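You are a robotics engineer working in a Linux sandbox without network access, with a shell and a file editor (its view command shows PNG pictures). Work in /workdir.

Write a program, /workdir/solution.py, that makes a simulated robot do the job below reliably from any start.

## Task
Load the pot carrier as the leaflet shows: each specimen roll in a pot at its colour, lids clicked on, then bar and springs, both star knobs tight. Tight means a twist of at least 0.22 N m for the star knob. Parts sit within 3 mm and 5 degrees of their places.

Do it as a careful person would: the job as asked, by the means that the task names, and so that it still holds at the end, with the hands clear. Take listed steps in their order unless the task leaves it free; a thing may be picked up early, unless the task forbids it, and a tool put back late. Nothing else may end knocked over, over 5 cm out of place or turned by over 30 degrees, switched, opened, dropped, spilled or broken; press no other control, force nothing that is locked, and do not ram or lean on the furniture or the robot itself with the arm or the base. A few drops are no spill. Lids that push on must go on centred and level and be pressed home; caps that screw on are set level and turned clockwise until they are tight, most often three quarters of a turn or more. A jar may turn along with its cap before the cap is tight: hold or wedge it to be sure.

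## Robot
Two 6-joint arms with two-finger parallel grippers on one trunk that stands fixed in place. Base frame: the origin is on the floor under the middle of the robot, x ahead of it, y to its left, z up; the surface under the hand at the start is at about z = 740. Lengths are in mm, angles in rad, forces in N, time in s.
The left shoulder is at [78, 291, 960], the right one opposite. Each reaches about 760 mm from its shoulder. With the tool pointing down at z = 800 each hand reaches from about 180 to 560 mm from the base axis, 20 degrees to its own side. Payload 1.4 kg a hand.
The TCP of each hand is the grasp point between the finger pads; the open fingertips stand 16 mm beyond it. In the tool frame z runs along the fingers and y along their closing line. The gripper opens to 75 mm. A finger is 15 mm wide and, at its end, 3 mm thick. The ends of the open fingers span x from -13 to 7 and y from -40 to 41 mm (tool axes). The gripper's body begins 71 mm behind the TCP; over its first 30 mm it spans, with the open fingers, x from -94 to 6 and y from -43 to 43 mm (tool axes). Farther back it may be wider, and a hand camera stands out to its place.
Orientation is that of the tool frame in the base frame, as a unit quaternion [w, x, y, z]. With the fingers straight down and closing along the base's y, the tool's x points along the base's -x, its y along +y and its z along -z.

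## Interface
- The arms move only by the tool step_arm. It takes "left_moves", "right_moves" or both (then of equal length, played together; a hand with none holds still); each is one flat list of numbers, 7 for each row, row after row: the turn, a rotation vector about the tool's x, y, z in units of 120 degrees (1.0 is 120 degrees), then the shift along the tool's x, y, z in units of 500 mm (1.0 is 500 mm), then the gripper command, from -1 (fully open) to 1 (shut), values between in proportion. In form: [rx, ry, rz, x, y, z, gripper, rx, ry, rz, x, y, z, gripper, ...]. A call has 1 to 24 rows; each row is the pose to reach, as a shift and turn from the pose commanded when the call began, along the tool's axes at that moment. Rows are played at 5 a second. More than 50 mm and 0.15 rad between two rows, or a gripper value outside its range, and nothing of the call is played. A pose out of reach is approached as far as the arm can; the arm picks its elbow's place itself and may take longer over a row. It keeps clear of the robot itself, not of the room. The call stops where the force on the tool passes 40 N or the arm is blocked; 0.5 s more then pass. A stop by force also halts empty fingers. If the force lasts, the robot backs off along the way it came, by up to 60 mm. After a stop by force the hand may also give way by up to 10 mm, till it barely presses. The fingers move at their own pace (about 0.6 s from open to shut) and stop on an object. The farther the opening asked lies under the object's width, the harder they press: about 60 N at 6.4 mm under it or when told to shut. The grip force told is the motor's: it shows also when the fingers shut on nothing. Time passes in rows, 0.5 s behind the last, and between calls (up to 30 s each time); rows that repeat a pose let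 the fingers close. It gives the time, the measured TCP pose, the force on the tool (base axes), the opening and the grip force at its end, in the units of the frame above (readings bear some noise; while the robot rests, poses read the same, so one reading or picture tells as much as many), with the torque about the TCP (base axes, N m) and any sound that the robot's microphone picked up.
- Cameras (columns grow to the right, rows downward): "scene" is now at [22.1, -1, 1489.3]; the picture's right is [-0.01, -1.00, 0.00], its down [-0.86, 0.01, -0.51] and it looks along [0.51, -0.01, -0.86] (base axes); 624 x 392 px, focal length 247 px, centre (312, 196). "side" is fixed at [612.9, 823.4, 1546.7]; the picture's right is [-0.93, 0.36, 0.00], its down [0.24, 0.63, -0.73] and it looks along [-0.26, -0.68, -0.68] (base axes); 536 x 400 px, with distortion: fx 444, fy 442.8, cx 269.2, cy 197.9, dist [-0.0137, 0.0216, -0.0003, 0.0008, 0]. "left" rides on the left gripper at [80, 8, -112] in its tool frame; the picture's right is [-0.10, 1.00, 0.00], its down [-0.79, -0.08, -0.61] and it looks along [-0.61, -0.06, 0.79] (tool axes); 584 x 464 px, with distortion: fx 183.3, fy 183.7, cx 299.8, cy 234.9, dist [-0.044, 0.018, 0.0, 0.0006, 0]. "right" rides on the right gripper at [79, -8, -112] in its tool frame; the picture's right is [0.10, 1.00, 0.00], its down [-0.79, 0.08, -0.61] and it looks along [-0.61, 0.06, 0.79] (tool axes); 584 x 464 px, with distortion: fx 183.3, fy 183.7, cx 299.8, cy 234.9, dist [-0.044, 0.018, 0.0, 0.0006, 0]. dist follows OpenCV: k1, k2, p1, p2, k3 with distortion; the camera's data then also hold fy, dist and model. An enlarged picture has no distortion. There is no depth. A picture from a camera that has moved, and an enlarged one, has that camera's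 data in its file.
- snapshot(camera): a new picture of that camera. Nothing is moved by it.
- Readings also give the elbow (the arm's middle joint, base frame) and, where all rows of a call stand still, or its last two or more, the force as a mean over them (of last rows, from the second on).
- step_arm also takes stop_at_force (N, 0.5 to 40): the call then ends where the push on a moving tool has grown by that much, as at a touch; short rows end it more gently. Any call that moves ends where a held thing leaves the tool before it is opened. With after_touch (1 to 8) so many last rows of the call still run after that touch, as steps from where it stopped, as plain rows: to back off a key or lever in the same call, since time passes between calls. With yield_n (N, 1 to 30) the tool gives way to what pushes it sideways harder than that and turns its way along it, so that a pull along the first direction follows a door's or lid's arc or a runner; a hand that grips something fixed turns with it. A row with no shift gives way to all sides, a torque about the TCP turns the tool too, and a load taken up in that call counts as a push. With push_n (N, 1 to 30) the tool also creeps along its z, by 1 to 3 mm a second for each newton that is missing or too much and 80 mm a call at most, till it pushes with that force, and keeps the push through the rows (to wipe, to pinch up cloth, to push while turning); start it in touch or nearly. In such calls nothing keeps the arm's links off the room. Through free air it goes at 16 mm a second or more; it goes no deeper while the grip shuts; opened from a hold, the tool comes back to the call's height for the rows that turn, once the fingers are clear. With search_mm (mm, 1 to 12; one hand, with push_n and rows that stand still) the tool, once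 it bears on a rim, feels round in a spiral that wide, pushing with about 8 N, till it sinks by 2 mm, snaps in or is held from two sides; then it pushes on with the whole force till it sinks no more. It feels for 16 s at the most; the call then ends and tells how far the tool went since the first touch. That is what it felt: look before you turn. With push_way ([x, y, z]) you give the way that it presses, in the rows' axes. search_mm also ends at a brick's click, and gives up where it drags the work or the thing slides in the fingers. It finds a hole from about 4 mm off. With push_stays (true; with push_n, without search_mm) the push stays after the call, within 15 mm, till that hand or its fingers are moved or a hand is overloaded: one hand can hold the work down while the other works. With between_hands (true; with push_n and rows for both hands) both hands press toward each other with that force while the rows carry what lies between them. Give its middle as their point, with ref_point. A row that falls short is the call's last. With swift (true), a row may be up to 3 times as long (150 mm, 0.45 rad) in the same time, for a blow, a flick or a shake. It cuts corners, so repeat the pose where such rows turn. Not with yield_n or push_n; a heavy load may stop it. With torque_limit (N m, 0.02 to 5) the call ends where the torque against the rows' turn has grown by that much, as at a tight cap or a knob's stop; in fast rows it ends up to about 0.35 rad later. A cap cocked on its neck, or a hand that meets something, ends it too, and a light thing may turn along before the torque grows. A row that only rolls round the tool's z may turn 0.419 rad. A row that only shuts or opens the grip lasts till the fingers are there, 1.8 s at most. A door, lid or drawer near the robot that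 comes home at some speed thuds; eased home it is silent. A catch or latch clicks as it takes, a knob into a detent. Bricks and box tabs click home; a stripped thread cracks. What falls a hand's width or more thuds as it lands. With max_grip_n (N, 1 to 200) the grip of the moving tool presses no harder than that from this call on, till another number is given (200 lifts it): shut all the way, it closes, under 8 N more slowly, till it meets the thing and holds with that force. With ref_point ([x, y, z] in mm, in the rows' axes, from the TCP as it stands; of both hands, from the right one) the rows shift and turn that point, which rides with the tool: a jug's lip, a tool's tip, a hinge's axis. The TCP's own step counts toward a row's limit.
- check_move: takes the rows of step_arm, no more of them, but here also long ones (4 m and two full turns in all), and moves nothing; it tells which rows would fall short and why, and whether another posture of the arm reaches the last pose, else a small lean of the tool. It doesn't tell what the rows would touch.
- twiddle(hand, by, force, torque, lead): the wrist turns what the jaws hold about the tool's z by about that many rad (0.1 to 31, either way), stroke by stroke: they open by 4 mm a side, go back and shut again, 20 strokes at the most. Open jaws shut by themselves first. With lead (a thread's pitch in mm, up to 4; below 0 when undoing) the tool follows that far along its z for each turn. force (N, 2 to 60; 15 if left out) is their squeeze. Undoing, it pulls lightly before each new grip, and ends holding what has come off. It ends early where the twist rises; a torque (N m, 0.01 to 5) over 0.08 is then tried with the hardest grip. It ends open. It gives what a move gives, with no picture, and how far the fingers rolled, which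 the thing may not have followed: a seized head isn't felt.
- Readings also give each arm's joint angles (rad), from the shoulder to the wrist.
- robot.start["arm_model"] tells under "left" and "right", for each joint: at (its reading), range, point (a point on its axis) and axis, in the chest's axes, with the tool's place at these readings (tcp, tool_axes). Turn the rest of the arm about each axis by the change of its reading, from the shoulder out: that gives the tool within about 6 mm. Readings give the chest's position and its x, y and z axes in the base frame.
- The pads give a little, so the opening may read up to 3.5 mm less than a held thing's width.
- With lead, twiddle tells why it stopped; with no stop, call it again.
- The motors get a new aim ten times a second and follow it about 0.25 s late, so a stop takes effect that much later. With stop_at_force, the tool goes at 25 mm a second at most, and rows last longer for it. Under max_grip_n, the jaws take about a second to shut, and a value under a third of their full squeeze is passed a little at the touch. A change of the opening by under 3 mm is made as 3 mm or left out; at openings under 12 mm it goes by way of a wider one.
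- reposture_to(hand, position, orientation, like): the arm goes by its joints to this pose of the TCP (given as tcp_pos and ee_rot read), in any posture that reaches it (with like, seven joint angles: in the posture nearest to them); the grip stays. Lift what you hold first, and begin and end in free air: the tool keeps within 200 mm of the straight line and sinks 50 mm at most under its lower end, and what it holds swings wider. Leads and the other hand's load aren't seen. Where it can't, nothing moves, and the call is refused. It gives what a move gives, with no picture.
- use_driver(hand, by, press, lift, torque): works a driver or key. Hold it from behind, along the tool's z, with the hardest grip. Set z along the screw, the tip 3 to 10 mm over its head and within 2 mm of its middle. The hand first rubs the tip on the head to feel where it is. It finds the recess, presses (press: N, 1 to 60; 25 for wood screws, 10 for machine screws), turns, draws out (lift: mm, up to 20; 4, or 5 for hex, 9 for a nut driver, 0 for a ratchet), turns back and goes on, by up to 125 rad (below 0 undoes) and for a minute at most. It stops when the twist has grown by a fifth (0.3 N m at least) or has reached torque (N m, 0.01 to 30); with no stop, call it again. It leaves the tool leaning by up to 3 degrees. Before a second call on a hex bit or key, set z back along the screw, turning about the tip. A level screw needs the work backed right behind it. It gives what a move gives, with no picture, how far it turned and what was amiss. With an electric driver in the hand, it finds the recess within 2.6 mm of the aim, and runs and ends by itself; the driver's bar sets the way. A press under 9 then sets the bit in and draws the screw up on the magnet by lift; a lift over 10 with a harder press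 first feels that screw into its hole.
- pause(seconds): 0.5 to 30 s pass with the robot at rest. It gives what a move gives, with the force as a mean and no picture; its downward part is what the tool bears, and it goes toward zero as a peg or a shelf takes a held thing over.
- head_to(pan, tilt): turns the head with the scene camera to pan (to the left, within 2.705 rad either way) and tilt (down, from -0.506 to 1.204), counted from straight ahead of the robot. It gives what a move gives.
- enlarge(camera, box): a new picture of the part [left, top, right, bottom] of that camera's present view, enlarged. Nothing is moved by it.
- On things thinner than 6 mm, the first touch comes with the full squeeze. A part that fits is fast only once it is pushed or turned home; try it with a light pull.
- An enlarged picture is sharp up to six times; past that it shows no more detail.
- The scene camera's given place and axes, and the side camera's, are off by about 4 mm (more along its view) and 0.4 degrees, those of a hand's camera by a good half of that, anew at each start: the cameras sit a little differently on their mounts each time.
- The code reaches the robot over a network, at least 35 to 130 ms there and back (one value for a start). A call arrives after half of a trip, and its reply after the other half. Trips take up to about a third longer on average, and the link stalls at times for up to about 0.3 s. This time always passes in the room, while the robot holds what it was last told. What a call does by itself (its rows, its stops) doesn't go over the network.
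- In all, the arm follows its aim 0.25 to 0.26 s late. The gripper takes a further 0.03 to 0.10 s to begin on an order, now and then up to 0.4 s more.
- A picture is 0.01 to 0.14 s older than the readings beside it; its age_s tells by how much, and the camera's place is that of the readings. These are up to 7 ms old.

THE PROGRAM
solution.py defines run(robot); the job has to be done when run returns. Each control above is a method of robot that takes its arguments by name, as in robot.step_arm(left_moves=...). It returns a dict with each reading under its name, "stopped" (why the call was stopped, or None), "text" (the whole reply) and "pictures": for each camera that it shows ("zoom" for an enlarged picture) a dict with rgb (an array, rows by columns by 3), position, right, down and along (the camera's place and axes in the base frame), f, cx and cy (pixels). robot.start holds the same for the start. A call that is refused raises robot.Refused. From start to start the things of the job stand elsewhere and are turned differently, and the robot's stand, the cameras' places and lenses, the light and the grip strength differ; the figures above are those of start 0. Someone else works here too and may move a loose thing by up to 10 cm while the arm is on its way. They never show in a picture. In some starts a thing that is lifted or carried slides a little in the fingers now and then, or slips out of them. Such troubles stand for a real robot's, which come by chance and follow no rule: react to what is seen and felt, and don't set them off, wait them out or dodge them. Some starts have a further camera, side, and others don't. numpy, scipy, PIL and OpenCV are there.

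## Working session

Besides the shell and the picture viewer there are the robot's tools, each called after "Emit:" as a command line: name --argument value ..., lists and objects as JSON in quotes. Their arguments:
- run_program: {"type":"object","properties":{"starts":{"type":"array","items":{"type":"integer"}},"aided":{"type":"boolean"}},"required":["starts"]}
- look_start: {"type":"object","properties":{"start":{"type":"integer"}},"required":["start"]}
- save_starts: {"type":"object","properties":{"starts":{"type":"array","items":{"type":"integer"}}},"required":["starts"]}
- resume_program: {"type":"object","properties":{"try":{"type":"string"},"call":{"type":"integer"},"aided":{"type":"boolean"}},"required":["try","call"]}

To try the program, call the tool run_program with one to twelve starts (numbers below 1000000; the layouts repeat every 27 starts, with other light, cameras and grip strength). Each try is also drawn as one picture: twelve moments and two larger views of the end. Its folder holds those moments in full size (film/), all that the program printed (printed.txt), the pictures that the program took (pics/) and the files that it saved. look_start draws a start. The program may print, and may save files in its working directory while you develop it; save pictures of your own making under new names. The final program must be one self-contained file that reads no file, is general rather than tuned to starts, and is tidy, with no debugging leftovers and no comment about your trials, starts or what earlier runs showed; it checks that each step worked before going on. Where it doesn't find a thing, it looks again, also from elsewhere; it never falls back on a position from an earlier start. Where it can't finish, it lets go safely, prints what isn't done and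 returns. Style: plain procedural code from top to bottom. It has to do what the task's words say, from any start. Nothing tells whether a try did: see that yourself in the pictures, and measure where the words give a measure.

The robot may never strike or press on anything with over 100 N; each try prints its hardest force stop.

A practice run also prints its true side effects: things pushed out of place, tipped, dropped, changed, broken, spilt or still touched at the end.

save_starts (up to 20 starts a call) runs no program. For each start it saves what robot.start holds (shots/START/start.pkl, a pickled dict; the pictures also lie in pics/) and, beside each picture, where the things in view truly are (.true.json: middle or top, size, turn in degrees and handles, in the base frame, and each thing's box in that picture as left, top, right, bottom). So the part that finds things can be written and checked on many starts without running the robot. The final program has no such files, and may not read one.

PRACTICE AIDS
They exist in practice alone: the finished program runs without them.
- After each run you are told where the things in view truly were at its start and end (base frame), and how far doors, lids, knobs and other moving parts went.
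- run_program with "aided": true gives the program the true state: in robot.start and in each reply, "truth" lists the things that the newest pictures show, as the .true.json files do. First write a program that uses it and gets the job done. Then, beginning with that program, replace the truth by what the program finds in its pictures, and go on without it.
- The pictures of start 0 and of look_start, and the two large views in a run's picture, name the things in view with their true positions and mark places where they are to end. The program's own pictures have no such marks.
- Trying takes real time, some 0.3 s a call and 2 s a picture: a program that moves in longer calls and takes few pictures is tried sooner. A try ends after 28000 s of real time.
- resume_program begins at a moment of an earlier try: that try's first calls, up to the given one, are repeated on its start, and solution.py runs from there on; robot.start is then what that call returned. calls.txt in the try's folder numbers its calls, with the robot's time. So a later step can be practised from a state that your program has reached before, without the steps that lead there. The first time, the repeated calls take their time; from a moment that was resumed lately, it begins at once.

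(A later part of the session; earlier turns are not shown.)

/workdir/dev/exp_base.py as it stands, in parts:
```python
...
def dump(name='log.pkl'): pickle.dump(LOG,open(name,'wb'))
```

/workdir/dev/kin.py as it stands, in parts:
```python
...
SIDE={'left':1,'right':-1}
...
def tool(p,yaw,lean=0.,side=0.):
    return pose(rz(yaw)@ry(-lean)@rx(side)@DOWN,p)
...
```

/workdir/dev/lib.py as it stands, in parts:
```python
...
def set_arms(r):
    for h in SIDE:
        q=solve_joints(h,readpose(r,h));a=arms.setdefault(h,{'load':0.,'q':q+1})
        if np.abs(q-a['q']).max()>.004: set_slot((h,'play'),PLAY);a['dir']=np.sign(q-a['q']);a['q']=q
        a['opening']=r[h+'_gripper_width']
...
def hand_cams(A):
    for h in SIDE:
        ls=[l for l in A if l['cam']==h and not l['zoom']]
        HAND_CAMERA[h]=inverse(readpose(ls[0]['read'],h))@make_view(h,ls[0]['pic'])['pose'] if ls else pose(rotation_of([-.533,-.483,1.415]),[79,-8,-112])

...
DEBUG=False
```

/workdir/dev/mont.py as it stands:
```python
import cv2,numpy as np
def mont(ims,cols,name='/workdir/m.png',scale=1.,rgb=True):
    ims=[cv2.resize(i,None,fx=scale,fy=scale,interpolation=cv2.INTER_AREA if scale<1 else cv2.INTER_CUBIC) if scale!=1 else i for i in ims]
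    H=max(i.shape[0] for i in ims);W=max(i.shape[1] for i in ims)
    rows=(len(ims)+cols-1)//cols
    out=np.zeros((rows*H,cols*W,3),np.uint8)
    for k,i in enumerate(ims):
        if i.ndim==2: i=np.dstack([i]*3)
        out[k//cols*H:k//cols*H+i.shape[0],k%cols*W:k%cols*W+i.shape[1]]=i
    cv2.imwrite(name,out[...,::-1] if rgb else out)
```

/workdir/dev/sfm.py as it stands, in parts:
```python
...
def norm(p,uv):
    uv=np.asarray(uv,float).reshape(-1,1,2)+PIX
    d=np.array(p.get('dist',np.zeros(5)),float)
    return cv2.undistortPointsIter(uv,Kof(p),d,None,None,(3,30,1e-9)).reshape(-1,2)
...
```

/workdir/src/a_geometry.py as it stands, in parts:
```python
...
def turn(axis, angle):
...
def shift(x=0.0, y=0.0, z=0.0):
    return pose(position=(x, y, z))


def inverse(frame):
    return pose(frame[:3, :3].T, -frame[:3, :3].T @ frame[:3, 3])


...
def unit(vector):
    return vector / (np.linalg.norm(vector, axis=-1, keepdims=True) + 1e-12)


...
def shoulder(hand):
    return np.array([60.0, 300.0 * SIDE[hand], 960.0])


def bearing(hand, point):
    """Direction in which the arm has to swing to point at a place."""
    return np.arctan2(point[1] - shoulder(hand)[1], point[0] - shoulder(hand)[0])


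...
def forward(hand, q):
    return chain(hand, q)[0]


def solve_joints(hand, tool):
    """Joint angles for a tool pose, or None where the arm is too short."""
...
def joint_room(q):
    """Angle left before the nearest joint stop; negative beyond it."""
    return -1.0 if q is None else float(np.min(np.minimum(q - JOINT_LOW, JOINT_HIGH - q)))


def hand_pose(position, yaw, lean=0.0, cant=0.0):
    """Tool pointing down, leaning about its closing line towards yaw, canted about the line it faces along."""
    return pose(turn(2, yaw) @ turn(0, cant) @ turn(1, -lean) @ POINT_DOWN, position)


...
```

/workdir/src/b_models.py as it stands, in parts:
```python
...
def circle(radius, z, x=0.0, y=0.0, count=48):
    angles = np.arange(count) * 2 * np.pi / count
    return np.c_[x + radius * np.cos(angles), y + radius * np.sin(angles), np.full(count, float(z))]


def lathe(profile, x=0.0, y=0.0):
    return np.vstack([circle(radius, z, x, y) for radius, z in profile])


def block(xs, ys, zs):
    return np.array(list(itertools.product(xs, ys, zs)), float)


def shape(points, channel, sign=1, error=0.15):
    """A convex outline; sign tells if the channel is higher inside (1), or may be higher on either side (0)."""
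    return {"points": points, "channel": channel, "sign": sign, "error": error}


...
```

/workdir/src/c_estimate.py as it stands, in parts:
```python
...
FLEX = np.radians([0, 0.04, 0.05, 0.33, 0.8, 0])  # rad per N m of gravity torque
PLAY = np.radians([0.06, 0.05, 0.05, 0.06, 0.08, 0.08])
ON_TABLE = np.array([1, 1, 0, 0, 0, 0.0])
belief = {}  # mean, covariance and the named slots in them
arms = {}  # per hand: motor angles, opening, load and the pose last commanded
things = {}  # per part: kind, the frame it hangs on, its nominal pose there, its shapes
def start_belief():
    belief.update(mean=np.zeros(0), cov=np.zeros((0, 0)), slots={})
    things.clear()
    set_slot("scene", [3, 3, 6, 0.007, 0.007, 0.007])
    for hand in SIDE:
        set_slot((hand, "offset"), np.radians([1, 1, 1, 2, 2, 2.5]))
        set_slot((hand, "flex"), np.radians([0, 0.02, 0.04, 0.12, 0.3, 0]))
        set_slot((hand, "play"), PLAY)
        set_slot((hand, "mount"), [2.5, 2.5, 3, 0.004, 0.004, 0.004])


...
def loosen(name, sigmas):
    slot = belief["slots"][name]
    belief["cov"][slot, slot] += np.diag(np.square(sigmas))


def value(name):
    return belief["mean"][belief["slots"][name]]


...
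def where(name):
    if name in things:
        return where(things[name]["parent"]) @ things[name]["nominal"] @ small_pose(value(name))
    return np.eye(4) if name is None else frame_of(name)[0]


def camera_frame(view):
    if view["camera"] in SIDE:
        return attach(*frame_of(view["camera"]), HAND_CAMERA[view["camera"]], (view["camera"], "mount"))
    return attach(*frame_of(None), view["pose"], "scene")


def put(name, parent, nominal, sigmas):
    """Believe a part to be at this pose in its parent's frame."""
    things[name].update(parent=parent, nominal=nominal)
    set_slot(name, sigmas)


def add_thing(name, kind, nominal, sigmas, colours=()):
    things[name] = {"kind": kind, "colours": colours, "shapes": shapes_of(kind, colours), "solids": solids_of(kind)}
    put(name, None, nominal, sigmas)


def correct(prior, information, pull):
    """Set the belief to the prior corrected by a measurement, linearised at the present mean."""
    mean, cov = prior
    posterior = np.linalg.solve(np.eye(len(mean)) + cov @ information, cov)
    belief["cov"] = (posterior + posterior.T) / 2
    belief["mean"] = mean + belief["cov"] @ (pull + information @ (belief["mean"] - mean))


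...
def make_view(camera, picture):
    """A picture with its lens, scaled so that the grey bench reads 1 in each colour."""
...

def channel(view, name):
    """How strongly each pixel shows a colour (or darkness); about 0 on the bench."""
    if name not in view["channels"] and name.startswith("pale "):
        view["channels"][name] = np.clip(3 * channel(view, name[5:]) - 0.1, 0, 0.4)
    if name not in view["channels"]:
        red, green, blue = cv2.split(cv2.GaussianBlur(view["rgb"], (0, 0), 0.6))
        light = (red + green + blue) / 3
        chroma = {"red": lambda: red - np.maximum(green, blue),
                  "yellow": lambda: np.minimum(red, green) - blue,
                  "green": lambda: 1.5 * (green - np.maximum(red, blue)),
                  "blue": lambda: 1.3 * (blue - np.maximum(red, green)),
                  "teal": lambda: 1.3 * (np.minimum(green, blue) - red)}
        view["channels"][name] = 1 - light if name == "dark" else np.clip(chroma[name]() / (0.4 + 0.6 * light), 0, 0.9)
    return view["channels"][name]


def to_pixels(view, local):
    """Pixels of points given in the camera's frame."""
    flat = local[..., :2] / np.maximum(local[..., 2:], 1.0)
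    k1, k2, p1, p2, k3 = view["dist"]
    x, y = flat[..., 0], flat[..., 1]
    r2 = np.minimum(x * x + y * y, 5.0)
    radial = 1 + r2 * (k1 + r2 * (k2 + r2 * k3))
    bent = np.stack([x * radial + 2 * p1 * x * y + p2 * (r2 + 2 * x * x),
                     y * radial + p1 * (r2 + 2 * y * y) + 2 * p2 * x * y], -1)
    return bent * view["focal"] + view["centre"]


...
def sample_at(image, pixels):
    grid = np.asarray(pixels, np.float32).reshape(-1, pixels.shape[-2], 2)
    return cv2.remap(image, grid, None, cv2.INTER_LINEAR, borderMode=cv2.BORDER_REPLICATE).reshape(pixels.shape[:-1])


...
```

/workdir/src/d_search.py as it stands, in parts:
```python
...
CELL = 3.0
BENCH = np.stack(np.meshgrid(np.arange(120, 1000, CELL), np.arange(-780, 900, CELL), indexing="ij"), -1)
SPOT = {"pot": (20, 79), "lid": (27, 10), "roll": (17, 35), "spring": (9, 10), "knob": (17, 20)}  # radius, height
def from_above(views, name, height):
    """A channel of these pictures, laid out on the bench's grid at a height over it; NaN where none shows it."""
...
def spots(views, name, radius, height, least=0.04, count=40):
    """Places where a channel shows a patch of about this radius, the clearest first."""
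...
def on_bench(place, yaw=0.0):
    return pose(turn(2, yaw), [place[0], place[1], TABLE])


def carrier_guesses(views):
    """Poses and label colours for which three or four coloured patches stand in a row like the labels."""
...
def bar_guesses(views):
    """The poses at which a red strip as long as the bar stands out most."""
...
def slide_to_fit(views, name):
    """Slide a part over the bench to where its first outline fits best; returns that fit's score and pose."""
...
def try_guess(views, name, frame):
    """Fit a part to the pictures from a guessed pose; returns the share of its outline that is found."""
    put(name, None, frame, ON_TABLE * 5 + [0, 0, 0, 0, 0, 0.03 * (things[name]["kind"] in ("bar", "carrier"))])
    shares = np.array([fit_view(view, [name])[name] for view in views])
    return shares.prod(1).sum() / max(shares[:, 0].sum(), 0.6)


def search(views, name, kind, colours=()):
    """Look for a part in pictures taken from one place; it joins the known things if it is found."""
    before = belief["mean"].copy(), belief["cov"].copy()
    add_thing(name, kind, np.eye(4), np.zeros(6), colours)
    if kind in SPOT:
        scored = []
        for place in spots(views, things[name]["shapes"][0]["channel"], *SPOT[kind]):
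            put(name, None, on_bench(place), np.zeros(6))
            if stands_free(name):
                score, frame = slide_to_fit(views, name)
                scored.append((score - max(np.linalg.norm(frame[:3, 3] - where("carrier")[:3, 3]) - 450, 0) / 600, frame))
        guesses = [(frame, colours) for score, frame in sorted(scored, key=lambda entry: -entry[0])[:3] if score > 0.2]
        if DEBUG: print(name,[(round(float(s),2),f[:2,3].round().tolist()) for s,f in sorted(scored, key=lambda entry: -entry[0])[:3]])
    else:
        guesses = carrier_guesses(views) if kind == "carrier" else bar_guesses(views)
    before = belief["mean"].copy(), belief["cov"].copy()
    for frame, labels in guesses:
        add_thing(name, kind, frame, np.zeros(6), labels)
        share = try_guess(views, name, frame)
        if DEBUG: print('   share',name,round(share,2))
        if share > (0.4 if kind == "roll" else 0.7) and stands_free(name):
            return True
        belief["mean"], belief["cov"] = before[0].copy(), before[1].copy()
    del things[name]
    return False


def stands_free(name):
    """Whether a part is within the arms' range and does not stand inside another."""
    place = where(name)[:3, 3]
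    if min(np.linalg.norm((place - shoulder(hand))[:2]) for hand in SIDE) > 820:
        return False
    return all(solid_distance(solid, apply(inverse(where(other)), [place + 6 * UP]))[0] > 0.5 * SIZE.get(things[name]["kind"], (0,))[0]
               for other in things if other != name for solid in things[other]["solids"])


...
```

```bash
cd /workdir && python - <<'E'
s=open('src/d_search.py').read()
s=s.replace('BENCH = np.stack(np.meshgrid(np.arange(120, 1000, CELL), np.arange(-780, 900, CELL), indexing="ij"), -1)',
'BENCH = np.stack(np.meshgrid(np.arange(0, 1050, CELL), np.arange(-810, 930, CELL), indexing="ij"), -1)')
a=s.index('def search(');b=s.index('def stands_free')
s=s[:a]+'''def part_guesses(views, name, near, spread):
    """The poses at which a round part's outline fits best, with a liking for those near a place."""
    scored = []
    for place in spots(views, things[name]["shapes"][0]["channel"], *SPOT[things[name]["kind"]]):
        put(name, None, on_bench(place), np.zeros(6))
        if stands_free(name) and np.linalg.norm(place - near[:2]) < 1.7 * spread:
            score, frame = slide_to_fit(views, name)
            scored.append((score - 0.75 * max(np.linalg.norm((frame[:3, 3] - near)[:2]) / spread - 1, 0), frame))
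    scored.sort(key=lambda entry: -entry[0])
    if DEBUG: log('  guesses', name, [(round(float(s), 2), f[:2, 3].round().tolist()) for s, f in scored[:3]])
    return [(frame, things[name]["colours"]) for score, frame in scored[:3] if score > 0.5]


def search(views, name, kind, colours=(), near=None):
    """Look for a part in pictures taken from one place; it joins the known things if it is found."""
    add_thing(name, kind, np.eye(4), np.zeros(6), colours)
    if kind in SPOT:
        guesses = part_guesses(views, name, *((where("carrier")[:3, 3], 450) if near is None else (near, 110)))
    else:
        guesses = carrier_guesses(views) if kind == "carrier" else bar_guesses(views)
    before = belief["mean"].copy(), belief["cov"].copy()
    for frame, labels in guesses:
        add_thing(name, kind, frame, np.zeros(6), labels)
        share = try_guess(views, name, frame)
        if DEBUG: log('  share', name, round(share, 2))
        if share > {"roll": 0.55, "carrier": 0.87}.get(kind, 0.7) and stands_free(name):
            return True
        belief["mean"], belief["cov"] = before[0].copy(), before[1].copy()
    del things[name]
    return False


'''+s[b:]
s+='''

def map_clutter(views):
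    """Heights that anything other than the job's parts can have, from where the bench does not look plain."""
    busy = np.nan_to_num(from_above(views, "busy", 0)) > 0.33
    eye = camera_frame(views[0])[0][:3, 3]
    own = np.zeros(busy.shape, np.uint8)
    for name in things:
        for solid in things[name]["solids"]:
            corners = apply(where(name), corners_of(solid, 9))
            shadow = eye[:2] + (corners[:, :2] - eye[:2]) * (eye[2] - TABLE) / (eye[2] - corners[:, 2:])
            cv2.fillConvexPoly(own, cv2.convexHull(((shadow - BENCH[0, 0]) / CELL)[:, ::-1].round().astype(np.int32)), 1)
    depth = (BENCH - where("carrier")[:2, 3]) @ where("carrier")[:2, 1]
    front = min(apply(inverse(where("carrier")), where(name)[:3, 3])[1] for name in things)
    busy = (busy & (own == 0) & (depth > front - 15)).astype(np.uint8)
    _, labels, stats, _ = cv2.connectedComponentsWithStats(busy)
    solid = ((stats[:, cv2.CC_STAT_AREA] > 30)[labels] & (busy > 0)).astype(np.uint8)
    solid = cv2.morphologyEx(solid, cv2.MORPH_CLOSE, cv2.getStructuringElement(cv2.MORPH_ELLIPSE, (25, 25)))
    solid = cv2.morphologyEx(solid, cv2.MORPH_OPEN, np.ones((4, 4)))
    heights, standing = np.zeros(busy.shape, np.uint8), solid > 0
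    for height in range(10, 251, 10):
        heights[standing] = height
        shadow = eye[:2] + (BENCH - eye[:2]) * (eye[2] - TABLE) / (eye[2] - TABLE - height)
        standing &= sample_at(solid, ((shadow - BENCH[0, 0]) / CELL)[..., ::-1]) > 0
    return heights


def corners_of(solid, swell):
    """Points that span a solid, swollen sideways and upwards."""
    if len(solid) == 2:
        (x0, y0, bottom), (x1, y1, top) = solid
        return block((x0 - swell, x1 + swell), (y0 - swell, y1 + swell), (bottom, top + swell))
    x, y, radius, bottom, top = solid
    return lathe([(radius + swell, bottom), (radius + swell, top + swell)], x, y)
'''
open('src/d_search.py','w').write(s)
s=open('src/c_estimate.py').read()
a=s.index('def channel(');b=s.index('def to_pixels')
s=s[:a]+'''def channel(view, name):
    """How strongly each pixel shows a colour, darkness or any pattern; about 0 on the bench."""
    if name not in view["channels"]:
        red, green, blue = cv2.split(cv2.GaussianBlur(view["rgb"], (0, 0), 0.6))
        light, window = (red + green + blue) / 3, np.ones((5, 5))
        chroma = {"red": lambda: red - np.maximum(green, blue),
                  "yellow": lambda: np.minimum(red, green) - blue,
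                  "green": lambda: 1.5 * (green - np.maximum(red, blue)),
                  "blue": lambda: 1.3 * (blue - np.maximum(red, green)),
                  "teal": lambda: 1.3 * (np.minimum(green, blue) - red)}
        if name in chroma:
            image = np.clip(chroma[name]() / (0.4 + 0.6 * light), 0, 0.9)
        elif name == "dark":
            image = 1 - light
        elif name == "busy":
            image = np.maximum(1 - (cv2.erode(light, window) + 0.1) / (cv2.dilate(light, window) + 0.1),
                               np.ptp([red, green, blue], axis=0) / (light + 0.2))
        else:
            image = np.clip(3 * channel(view, name.removeprefix("pale ")) - 0.1, 0, 0.4)
        view["channels"][name] = image
    return view["channels"][name]


'''+s[b:]
s=s.replace('''def correct(prior''','''def note_joints(hand, q):
    """Take in new motor angles; what was learnt about the joints' play fades as they turn."""
    travel, slot = np.abs(q - arms[hand]["q"]), belief["slots"][hand, "play"]
    kept = np.exp(-travel / 0.15)
    belief["mean"][slot] *= kept
    belief["cov"][slot] *= kept[:, None]
    belief["cov"][:, slot] *= kept
    loosen((hand, "play"), np.sqrt((1 - kept**2) * PLAY**2 + np.minimum(travel / 2, 0.4 * PLAY) ** 2 * kept**2))
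    arms[hand]["q"] = q


def correct(prior''')
s=s.replace("PLAY = np.radians([0.06, 0.05, 0.05, 0.06, 0.08, 0.08])","PLAY = np.radians([0.11, 0.06, 0.06, 0.07, 0.13, 0.09])")
s=s.replace('[2.5, 2.5, 3, 0.004, 0.004, 0.004]','[2, 2, 3.5, 0.004, 0.004, 0.004]')
open('src/c_estimate.py','w').write(s)
E
cat > src/e_plan.py <<'E'
# ----------------------------------------------------------------------------
# Planning: which hand takes a part how, and by which way it travels
# ----------------------------------------------------------------------------

MARGINS = (2, 4.5, 8, 14)  # clearances (mm) that are told apart
CROWDING = (np.inf, 3.0, 1.0, 0.3, 12.0)  # price of coming nearer than each; the last is for touching clutter
STRAIGHT = -np.arctan2(LINKS[2, 0], LINKS[2, 2])  # elbow angle of the stretched arm
PAD = 10.0  # parts are held this far beyond the TCP
BACK_OFF = 42.0  # the open hand comes and goes by this much along its fingers
GRIP = {  # height of the pads on the part, opening of the hand, squeeze (N), mass (kg)
    "pot": (62.0, 60.0, 35, 0.1), "roll": (55.0, 46.0, 15, 0.02), "lid": (10.5, 67.0, 30, 0.02),
    "spring": (12.0, 32.0, 15, 0.01), "knob": (18.0, 50.0, 35, 0.02), "bar": (10.0, 44.0, 60, 0.3),
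}
ROBOT_BODY = [((-200, -420, 0), (135, 420, 130)), (60, 300, 62, 0, 240), (60, -300, 62, 0, 240)]

room = {}  # heights of the clutter, swollen by each margin


def note_clutter(heights):
    fine = cv2.resize(heights, None, fx=CELL, fy=CELL, interpolation=cv2.INTER_NEAREST)
    room["clutter"] = np.array([np.zeros_like(fine)] + [cv2.dilate(fine, np.ones((2 * int(margin) + 5,) * 2, np.uint8))
                                                        for margin in MARGINS[1:]] + [cv2.dilate(fine, np.ones((5, 5), np.uint8))])


def relief(*without):
    """Height maps (1 mm cells) of all that stands on the bench, one for each margin."""
    maps = room["clutter"].copy()
    solids = [(shift(z=TABLE), solid) for solid in ROBOT_BODY]
    solids += [(where(name), solid) for name in things if name not in without and things[name]["parent"] not in SIDE
               for solid in things[name]["solids"]]
    for layer, margin in zip(maps, MARGINS):
        drawn = np.zeros_like(layer)
        for corners in sorted((apply(frame, corners_of(solid, margin)) for frame, solid in solids), key=lambda c: c[:, 2].max()):
            hull = cv2.convexHull((8 * (corners[:, :2] - BENCH[0, 0]))[:, ::-1].round().astype(np.int32))
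            cv2.fillConvexPoly(drawn, hull, int(np.clip(round(corners[:, 2].max() - TABLE), 0, 255)), shift=3)
        np.maximum(layer, drawn, out=layer)
    return maps


def skin(low, high, spacing):
    """Points on the faces of a box."""
    points = block(*[np.linspace(a, b, int(np.ceil((b - a) / spacing)) + 1) for a, b in zip(low, high)])
    return points[np.any(np.isclose(points, low) | np.isclose(points, high), 1)]


def hand_points(hand, opening):
    """Points on the fingers, and on the body, wrist and camera of a hand, in its tool frame."""
    finger = []
    for z in (16, 11, 6, 0, -7, -14, -22, -30, -38, -46, -52, -62):
        low, high, thick = (np.interp(-z, -FINGER[:, 0], FINGER[:, column]) for column in (1, 2, 3))
        ring = skin((low, 0, z - 1), (high, thick, z + 1), 7 if z > -25 else 11)
        finger.append(ring[np.isclose(ring[:, 2], z + 1) & (np.isclose(ring[:, 0], low) | np.isclose(ring[:, 0], high)
                                                            | np.isclose(ring[:, 1], 0) | np.isclose(ring[:, 1], thick))] - UP)
    finger = np.vstack(finger) + [0, opening / 2, 0]
    lens = np.array([89, 9 * SIDE[hand], -127])
    wrist = np.vstack([circle(radius, z, -44, count=14) for radius, z in ((33, -100), (33, -120), (50, -140), (55, -166), (45, -195))])
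    stalk = np.vstack([skin(place - 9, place + 9, 18) for place in np.linspace([-5, 0, -135], lens, 6)])
    body = np.vstack([skin((-96, -45, -88), (8, 45, -60), 14), skin(lens - 19, lens + 19, 10), stalk, wrist])
    return np.vstack([finger, finger * [1, -1, 1], body])


def held_points(hand):
    """Points on the underside of whatever a hand holds, in its tool frame."""
    points = [np.zeros((0, 3))]
    for name, thing in things.items():
        if thing["parent"] == hand and thing["kind"] in SIZE:
            radius = SIZE[thing["kind"]][0]
            under = (skin((-182, -14, 0), (182, 14, 0), 7) if thing["kind"] == "bar"
                     else np.vstack([circle(r, 0, count=int(r) + 1) for r in np.arange(radius, 0, -7)]))
            points.append(apply(inverse(where(hand)) @ where(name), under))
    return np.vstack(points)


def crowding(maps, tools, points):
    """For each tool pose, the price of how near these points on the tool come to other things."""
    tools, price = np.asarray(tools, np.float32), np.zeros(len(tools))
    placed = points.astype(np.float32) @ tools[:, :3, :3].transpose(0, 2, 1) + tools[:, None, :3, 3]
    rows, columns = (np.clip(placed[..., axis] - BENCH[0, 0, axis] + 0.5, 0, maps.shape[axis + 1] - 1).astype(np.int32) for axis in (0, 1))
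    cells = rows * maps.shape[2] + columns
    for layer, charge in zip(maps, CROWDING):
        hit = np.any(layer.ravel()[cells] > np.minimum(placed[..., 2] - TABLE, 255), 1)
        price[hit] = np.maximum(price[hit], charge)
    return price


def strain(hand, tool):
    """Price of a tool pose for the arm: it rises towards the joint stops and the stretched arm."""
    q = solve_joints(hand, tool)
    spare = -1 if q is None else joint_room(q - value((hand, "offset")))
    if spare < 0.04 or q[2] < STRAIGHT + 0.16:
        return np.inf
    return 4 * max(0.3 - spare, 0) + 5 * max(STRAIGHT + 0.65 - q[2], 0)


def pinch(point, yaw, lean, cant=0.0):
    """The tool pose that has this point between its pads."""
    return hand_pose(point, yaw, lean, cant) @ shift(z=-PAD)


def grip_prices(hand, maps, tools, opening, rise):
    """Price of coming to each of these poses along the fingers and of leaving it upwards (or the reverse)."""
    ways = np.array([[tool, tool @ shift(z=-BACK_OFF / 3), tool @ shift(z=-BACK_OFF / 1.5), tool @ shift(z=-BACK_OFF),
                      shift(z=rise / 2) @ tool, shift(z=rise) @ tool] for tool in tools])
    price = np.array([strain(hand, way[0]) for way in ways])
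    for index in np.flatnonzero(np.isfinite(price)):
        price[index] = max(price[index], strain(hand, ways[index, 3]), strain(hand, ways[index, 5]))
    points = hand_points(hand, opening)
    for stage in range(ways.shape[1]):
        alive = np.flatnonzero(np.isfinite(price))
        if len(alive):
            price[alive] += crowding(maps, ways[alive, stage], points) * (0.5 if stage == 0 else 0.15)
    return price


def grips_at(maps, kind, point, rise, hands=tuple(SIDE), leans=range(0, 80, 5)):
    """For each hand and lean (degrees) that can hold a round part here, the least price and the yaw for it."""
    options = {}
    offsets = np.radians(np.arange(-108, 109, 12))
    for hand in hands:
        yaws = bearing(hand, point) + offsets
        for lean in leans:
            tools = [pinch(point, yaw, np.radians(lean)) for yaw in yaws]
            price = grip_prices(hand, maps, tools, GRIP[kind][1], rise) + 0.25 * offsets**2 + 0.8 * np.radians(lean) ** 2
            if np.isfinite(price.min()):
                options[hand, lean] = price.min(), yaws[price.argmin()]
    return options


def best_carry(taking, leaving):
    """The cheapest (price, hand, lean, yaw for taking) that suits both ends of a carry."""
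    both = [(price + leaving[key][0], *key, yaw) for key, (price, yaw) in taking.items() if key in leaving]
    return min(both, default=(np.inf, None, None, None))


def free_places(maps, radius):
    """Places among the parts with room for one more, the roomiest first."""
    taken = (maps[1:].max(0)[::4, ::4] > 0).astype(np.uint8)
    space = 4 * cv2.distanceTransform(1 - taken, cv2.DIST_L2, 5)
    places = apply(where("carrier"), block(range(-390, 391, 30), range(-210, 61, 30), [0]))
    cells = np.clip((places[:, :2] - BENCH[0, 0]) / 4, 0, np.array(space.shape) - 1).astype(int)
    return [place for place, free in zip(places, space[cells[:, 0], cells[:, 1]]) if free > radius + 22]


def plan_carry(name, goal, rise):
    """How to take a round part towards its goal: hand, lean, yaw, and a place to set it down on the way (or None)."""
    kind, maps = things[name]["kind"], relief(name)
    grip, start = GRIP[kind][0] * UP, where(name)[:3, 3]
    taking, leaving = grips_at(maps, kind, start + grip, 12), grips_at(maps, kind, goal + grip, rise)
    best = (*best_carry(taking, leaving), None)
    if taking and leaving and best[0] > min(taking.values())[0] + min(leaving.values())[0] + 4:
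        first, second = min(taking, key=taking.get)[0], min(leaving, key=leaving.get)[0]
        handy = lambda place: sum((np.linalg.norm((place - shoulder(hand))[:2]) - 420) ** 2 for hand in (first, second))
        tried = []
        for place in sorted(free_places(maps, SIZE[kind][0]), key=handy):
            if len(tried) < 5 and all(np.linalg.norm(place - other) > 55 for other in tried):
                tried.append(place)
                between = grips_at(maps, kind, place + grip, 12, {first, second})
                there = best_carry(taking, between)
                best = min(best, (there[0] + best_carry(between, leaving)[0] + 2, *there[1:], place), key=lambda plan: plan[0])
    return best


def lifted(hand, tool, rise, back=0.0):
    """Joint angles for a tool pose raised, and drawn in towards the shoulder by at least this much, to stay in reach."""
    inward = unit((shoulder(hand) - tool[:3, 3])[:2])
    for distance in np.arange(back, 260, 10):
        moved = shift(*(distance * inward), rise) @ tool
        if np.isfinite(strain(hand, moved)):
            return solve_joints(hand, moved)
    return None


def between(first, second, step):
    """Joint angles on the straight way from first to second, about step mm apart at the hand."""
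    count = int(np.ceil(np.linalg.norm((second - first) * [520, 480, 400, 280, 250, 200]) / step)) + 1
    return np.linspace(first, second, count + 1)[1:]


def plan_way(hand, start, goal, opening):
    """The corners, in joint angles, of a low way between two poses that keeps the hand and its load clear."""
    maps, points = relief(), np.vstack([hand_points(hand, opening), held_points(hand)])
    ends = [forward(hand, q) for q in (start, goal)]
    best = np.inf, None
    for back, level in itertools.product((0, 70, 140), np.arange(min(end[2, 3] for end in ends), 1140, 18)):
        corners = [q if level <= end[2, 3] and not back else lifted(hand, end, max(level - end[2, 3], 0), back)
                   for q, end in zip((start, goal), ends)]
        if any(corner is None for corner in corners):
            continue
        corners = [start, *corners, goal]
        price = level / 2000 + back / 500
        for number in (1, 0, 2):
            if price < best[0]:
                way = np.array([forward(hand, q) for q in between(corners[number], corners[number + 1], 9)])
                from_ends = np.min([np.linalg.norm(way[:, :3, 3] - end[:3, 3], axis=1) for end in ends], 0)
                charge = np.minimum(crowding(maps, way, points), 100) * np.clip(from_ends / 30, 0.02, 1)
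                price += charge.max() * (4 if number == 1 else 1)
        best = min(best, (price, corners), key=lambda way: way[0])
    return best
E
cd dev && python - <<'E'
s=open('lib.py').read()
s+='''
def log(*a): print(*a)
ORDER=[('carrier','carrier',()),('bar','bar',())]+[(f'pot{k}','pot',()) for k in range(4)]+[(f'lid{k}','lid',()) for k in range(4)]+[(c,'roll',(c,)) for c in COLOURS]+[(f'spring{k}','spring',()) for k in range(2)]+[(f'knob{k}','knob',()) for k in range(2)]
'''
open('lib.py','w').write(s)
E
cat > clut.py <<'E'
from lib import *
ims=[]
for s in (30,32,38,45,50):
    A=pickle.load(open(f'/workdir/runs/008_start{s}/log.pkl','rb'));t=time.time()
    start_belief();hand_cams(A);set_arms(A[0]['read'])
    V=[make_view('scene',l['pic']) for l in A[:7]]
    print(s,[n for n,k,c in ORDER if not search(V,n,k,c)],time.time()-t)
    note_clutter(map_clutter(V));t=time.time();m=relief();print(time.time()-t)
    if s==30: pickle.dump((room,where('carrier')),open('clutter30.pkl','wb'))
    ims.append(cv2.applyColorMap(np.maximum(m[0],m[4])[::-2,::-2],cv2.COLORMAP_TURBO)[...,::-1])
mont(ims,2)
E
python clut.py
```

```text
30 [] 8.361215353012085
0.017104387283325195
32 [] 7.316065073013306
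0.011132001876831055
38 [] 7.888892650604248
0.010651588439941406
45 [] 7.758504629135132
0.01125025749206543
50 ['red', 'yellow', 'blue'] 6.910162687301636
0.010005950927734375
```

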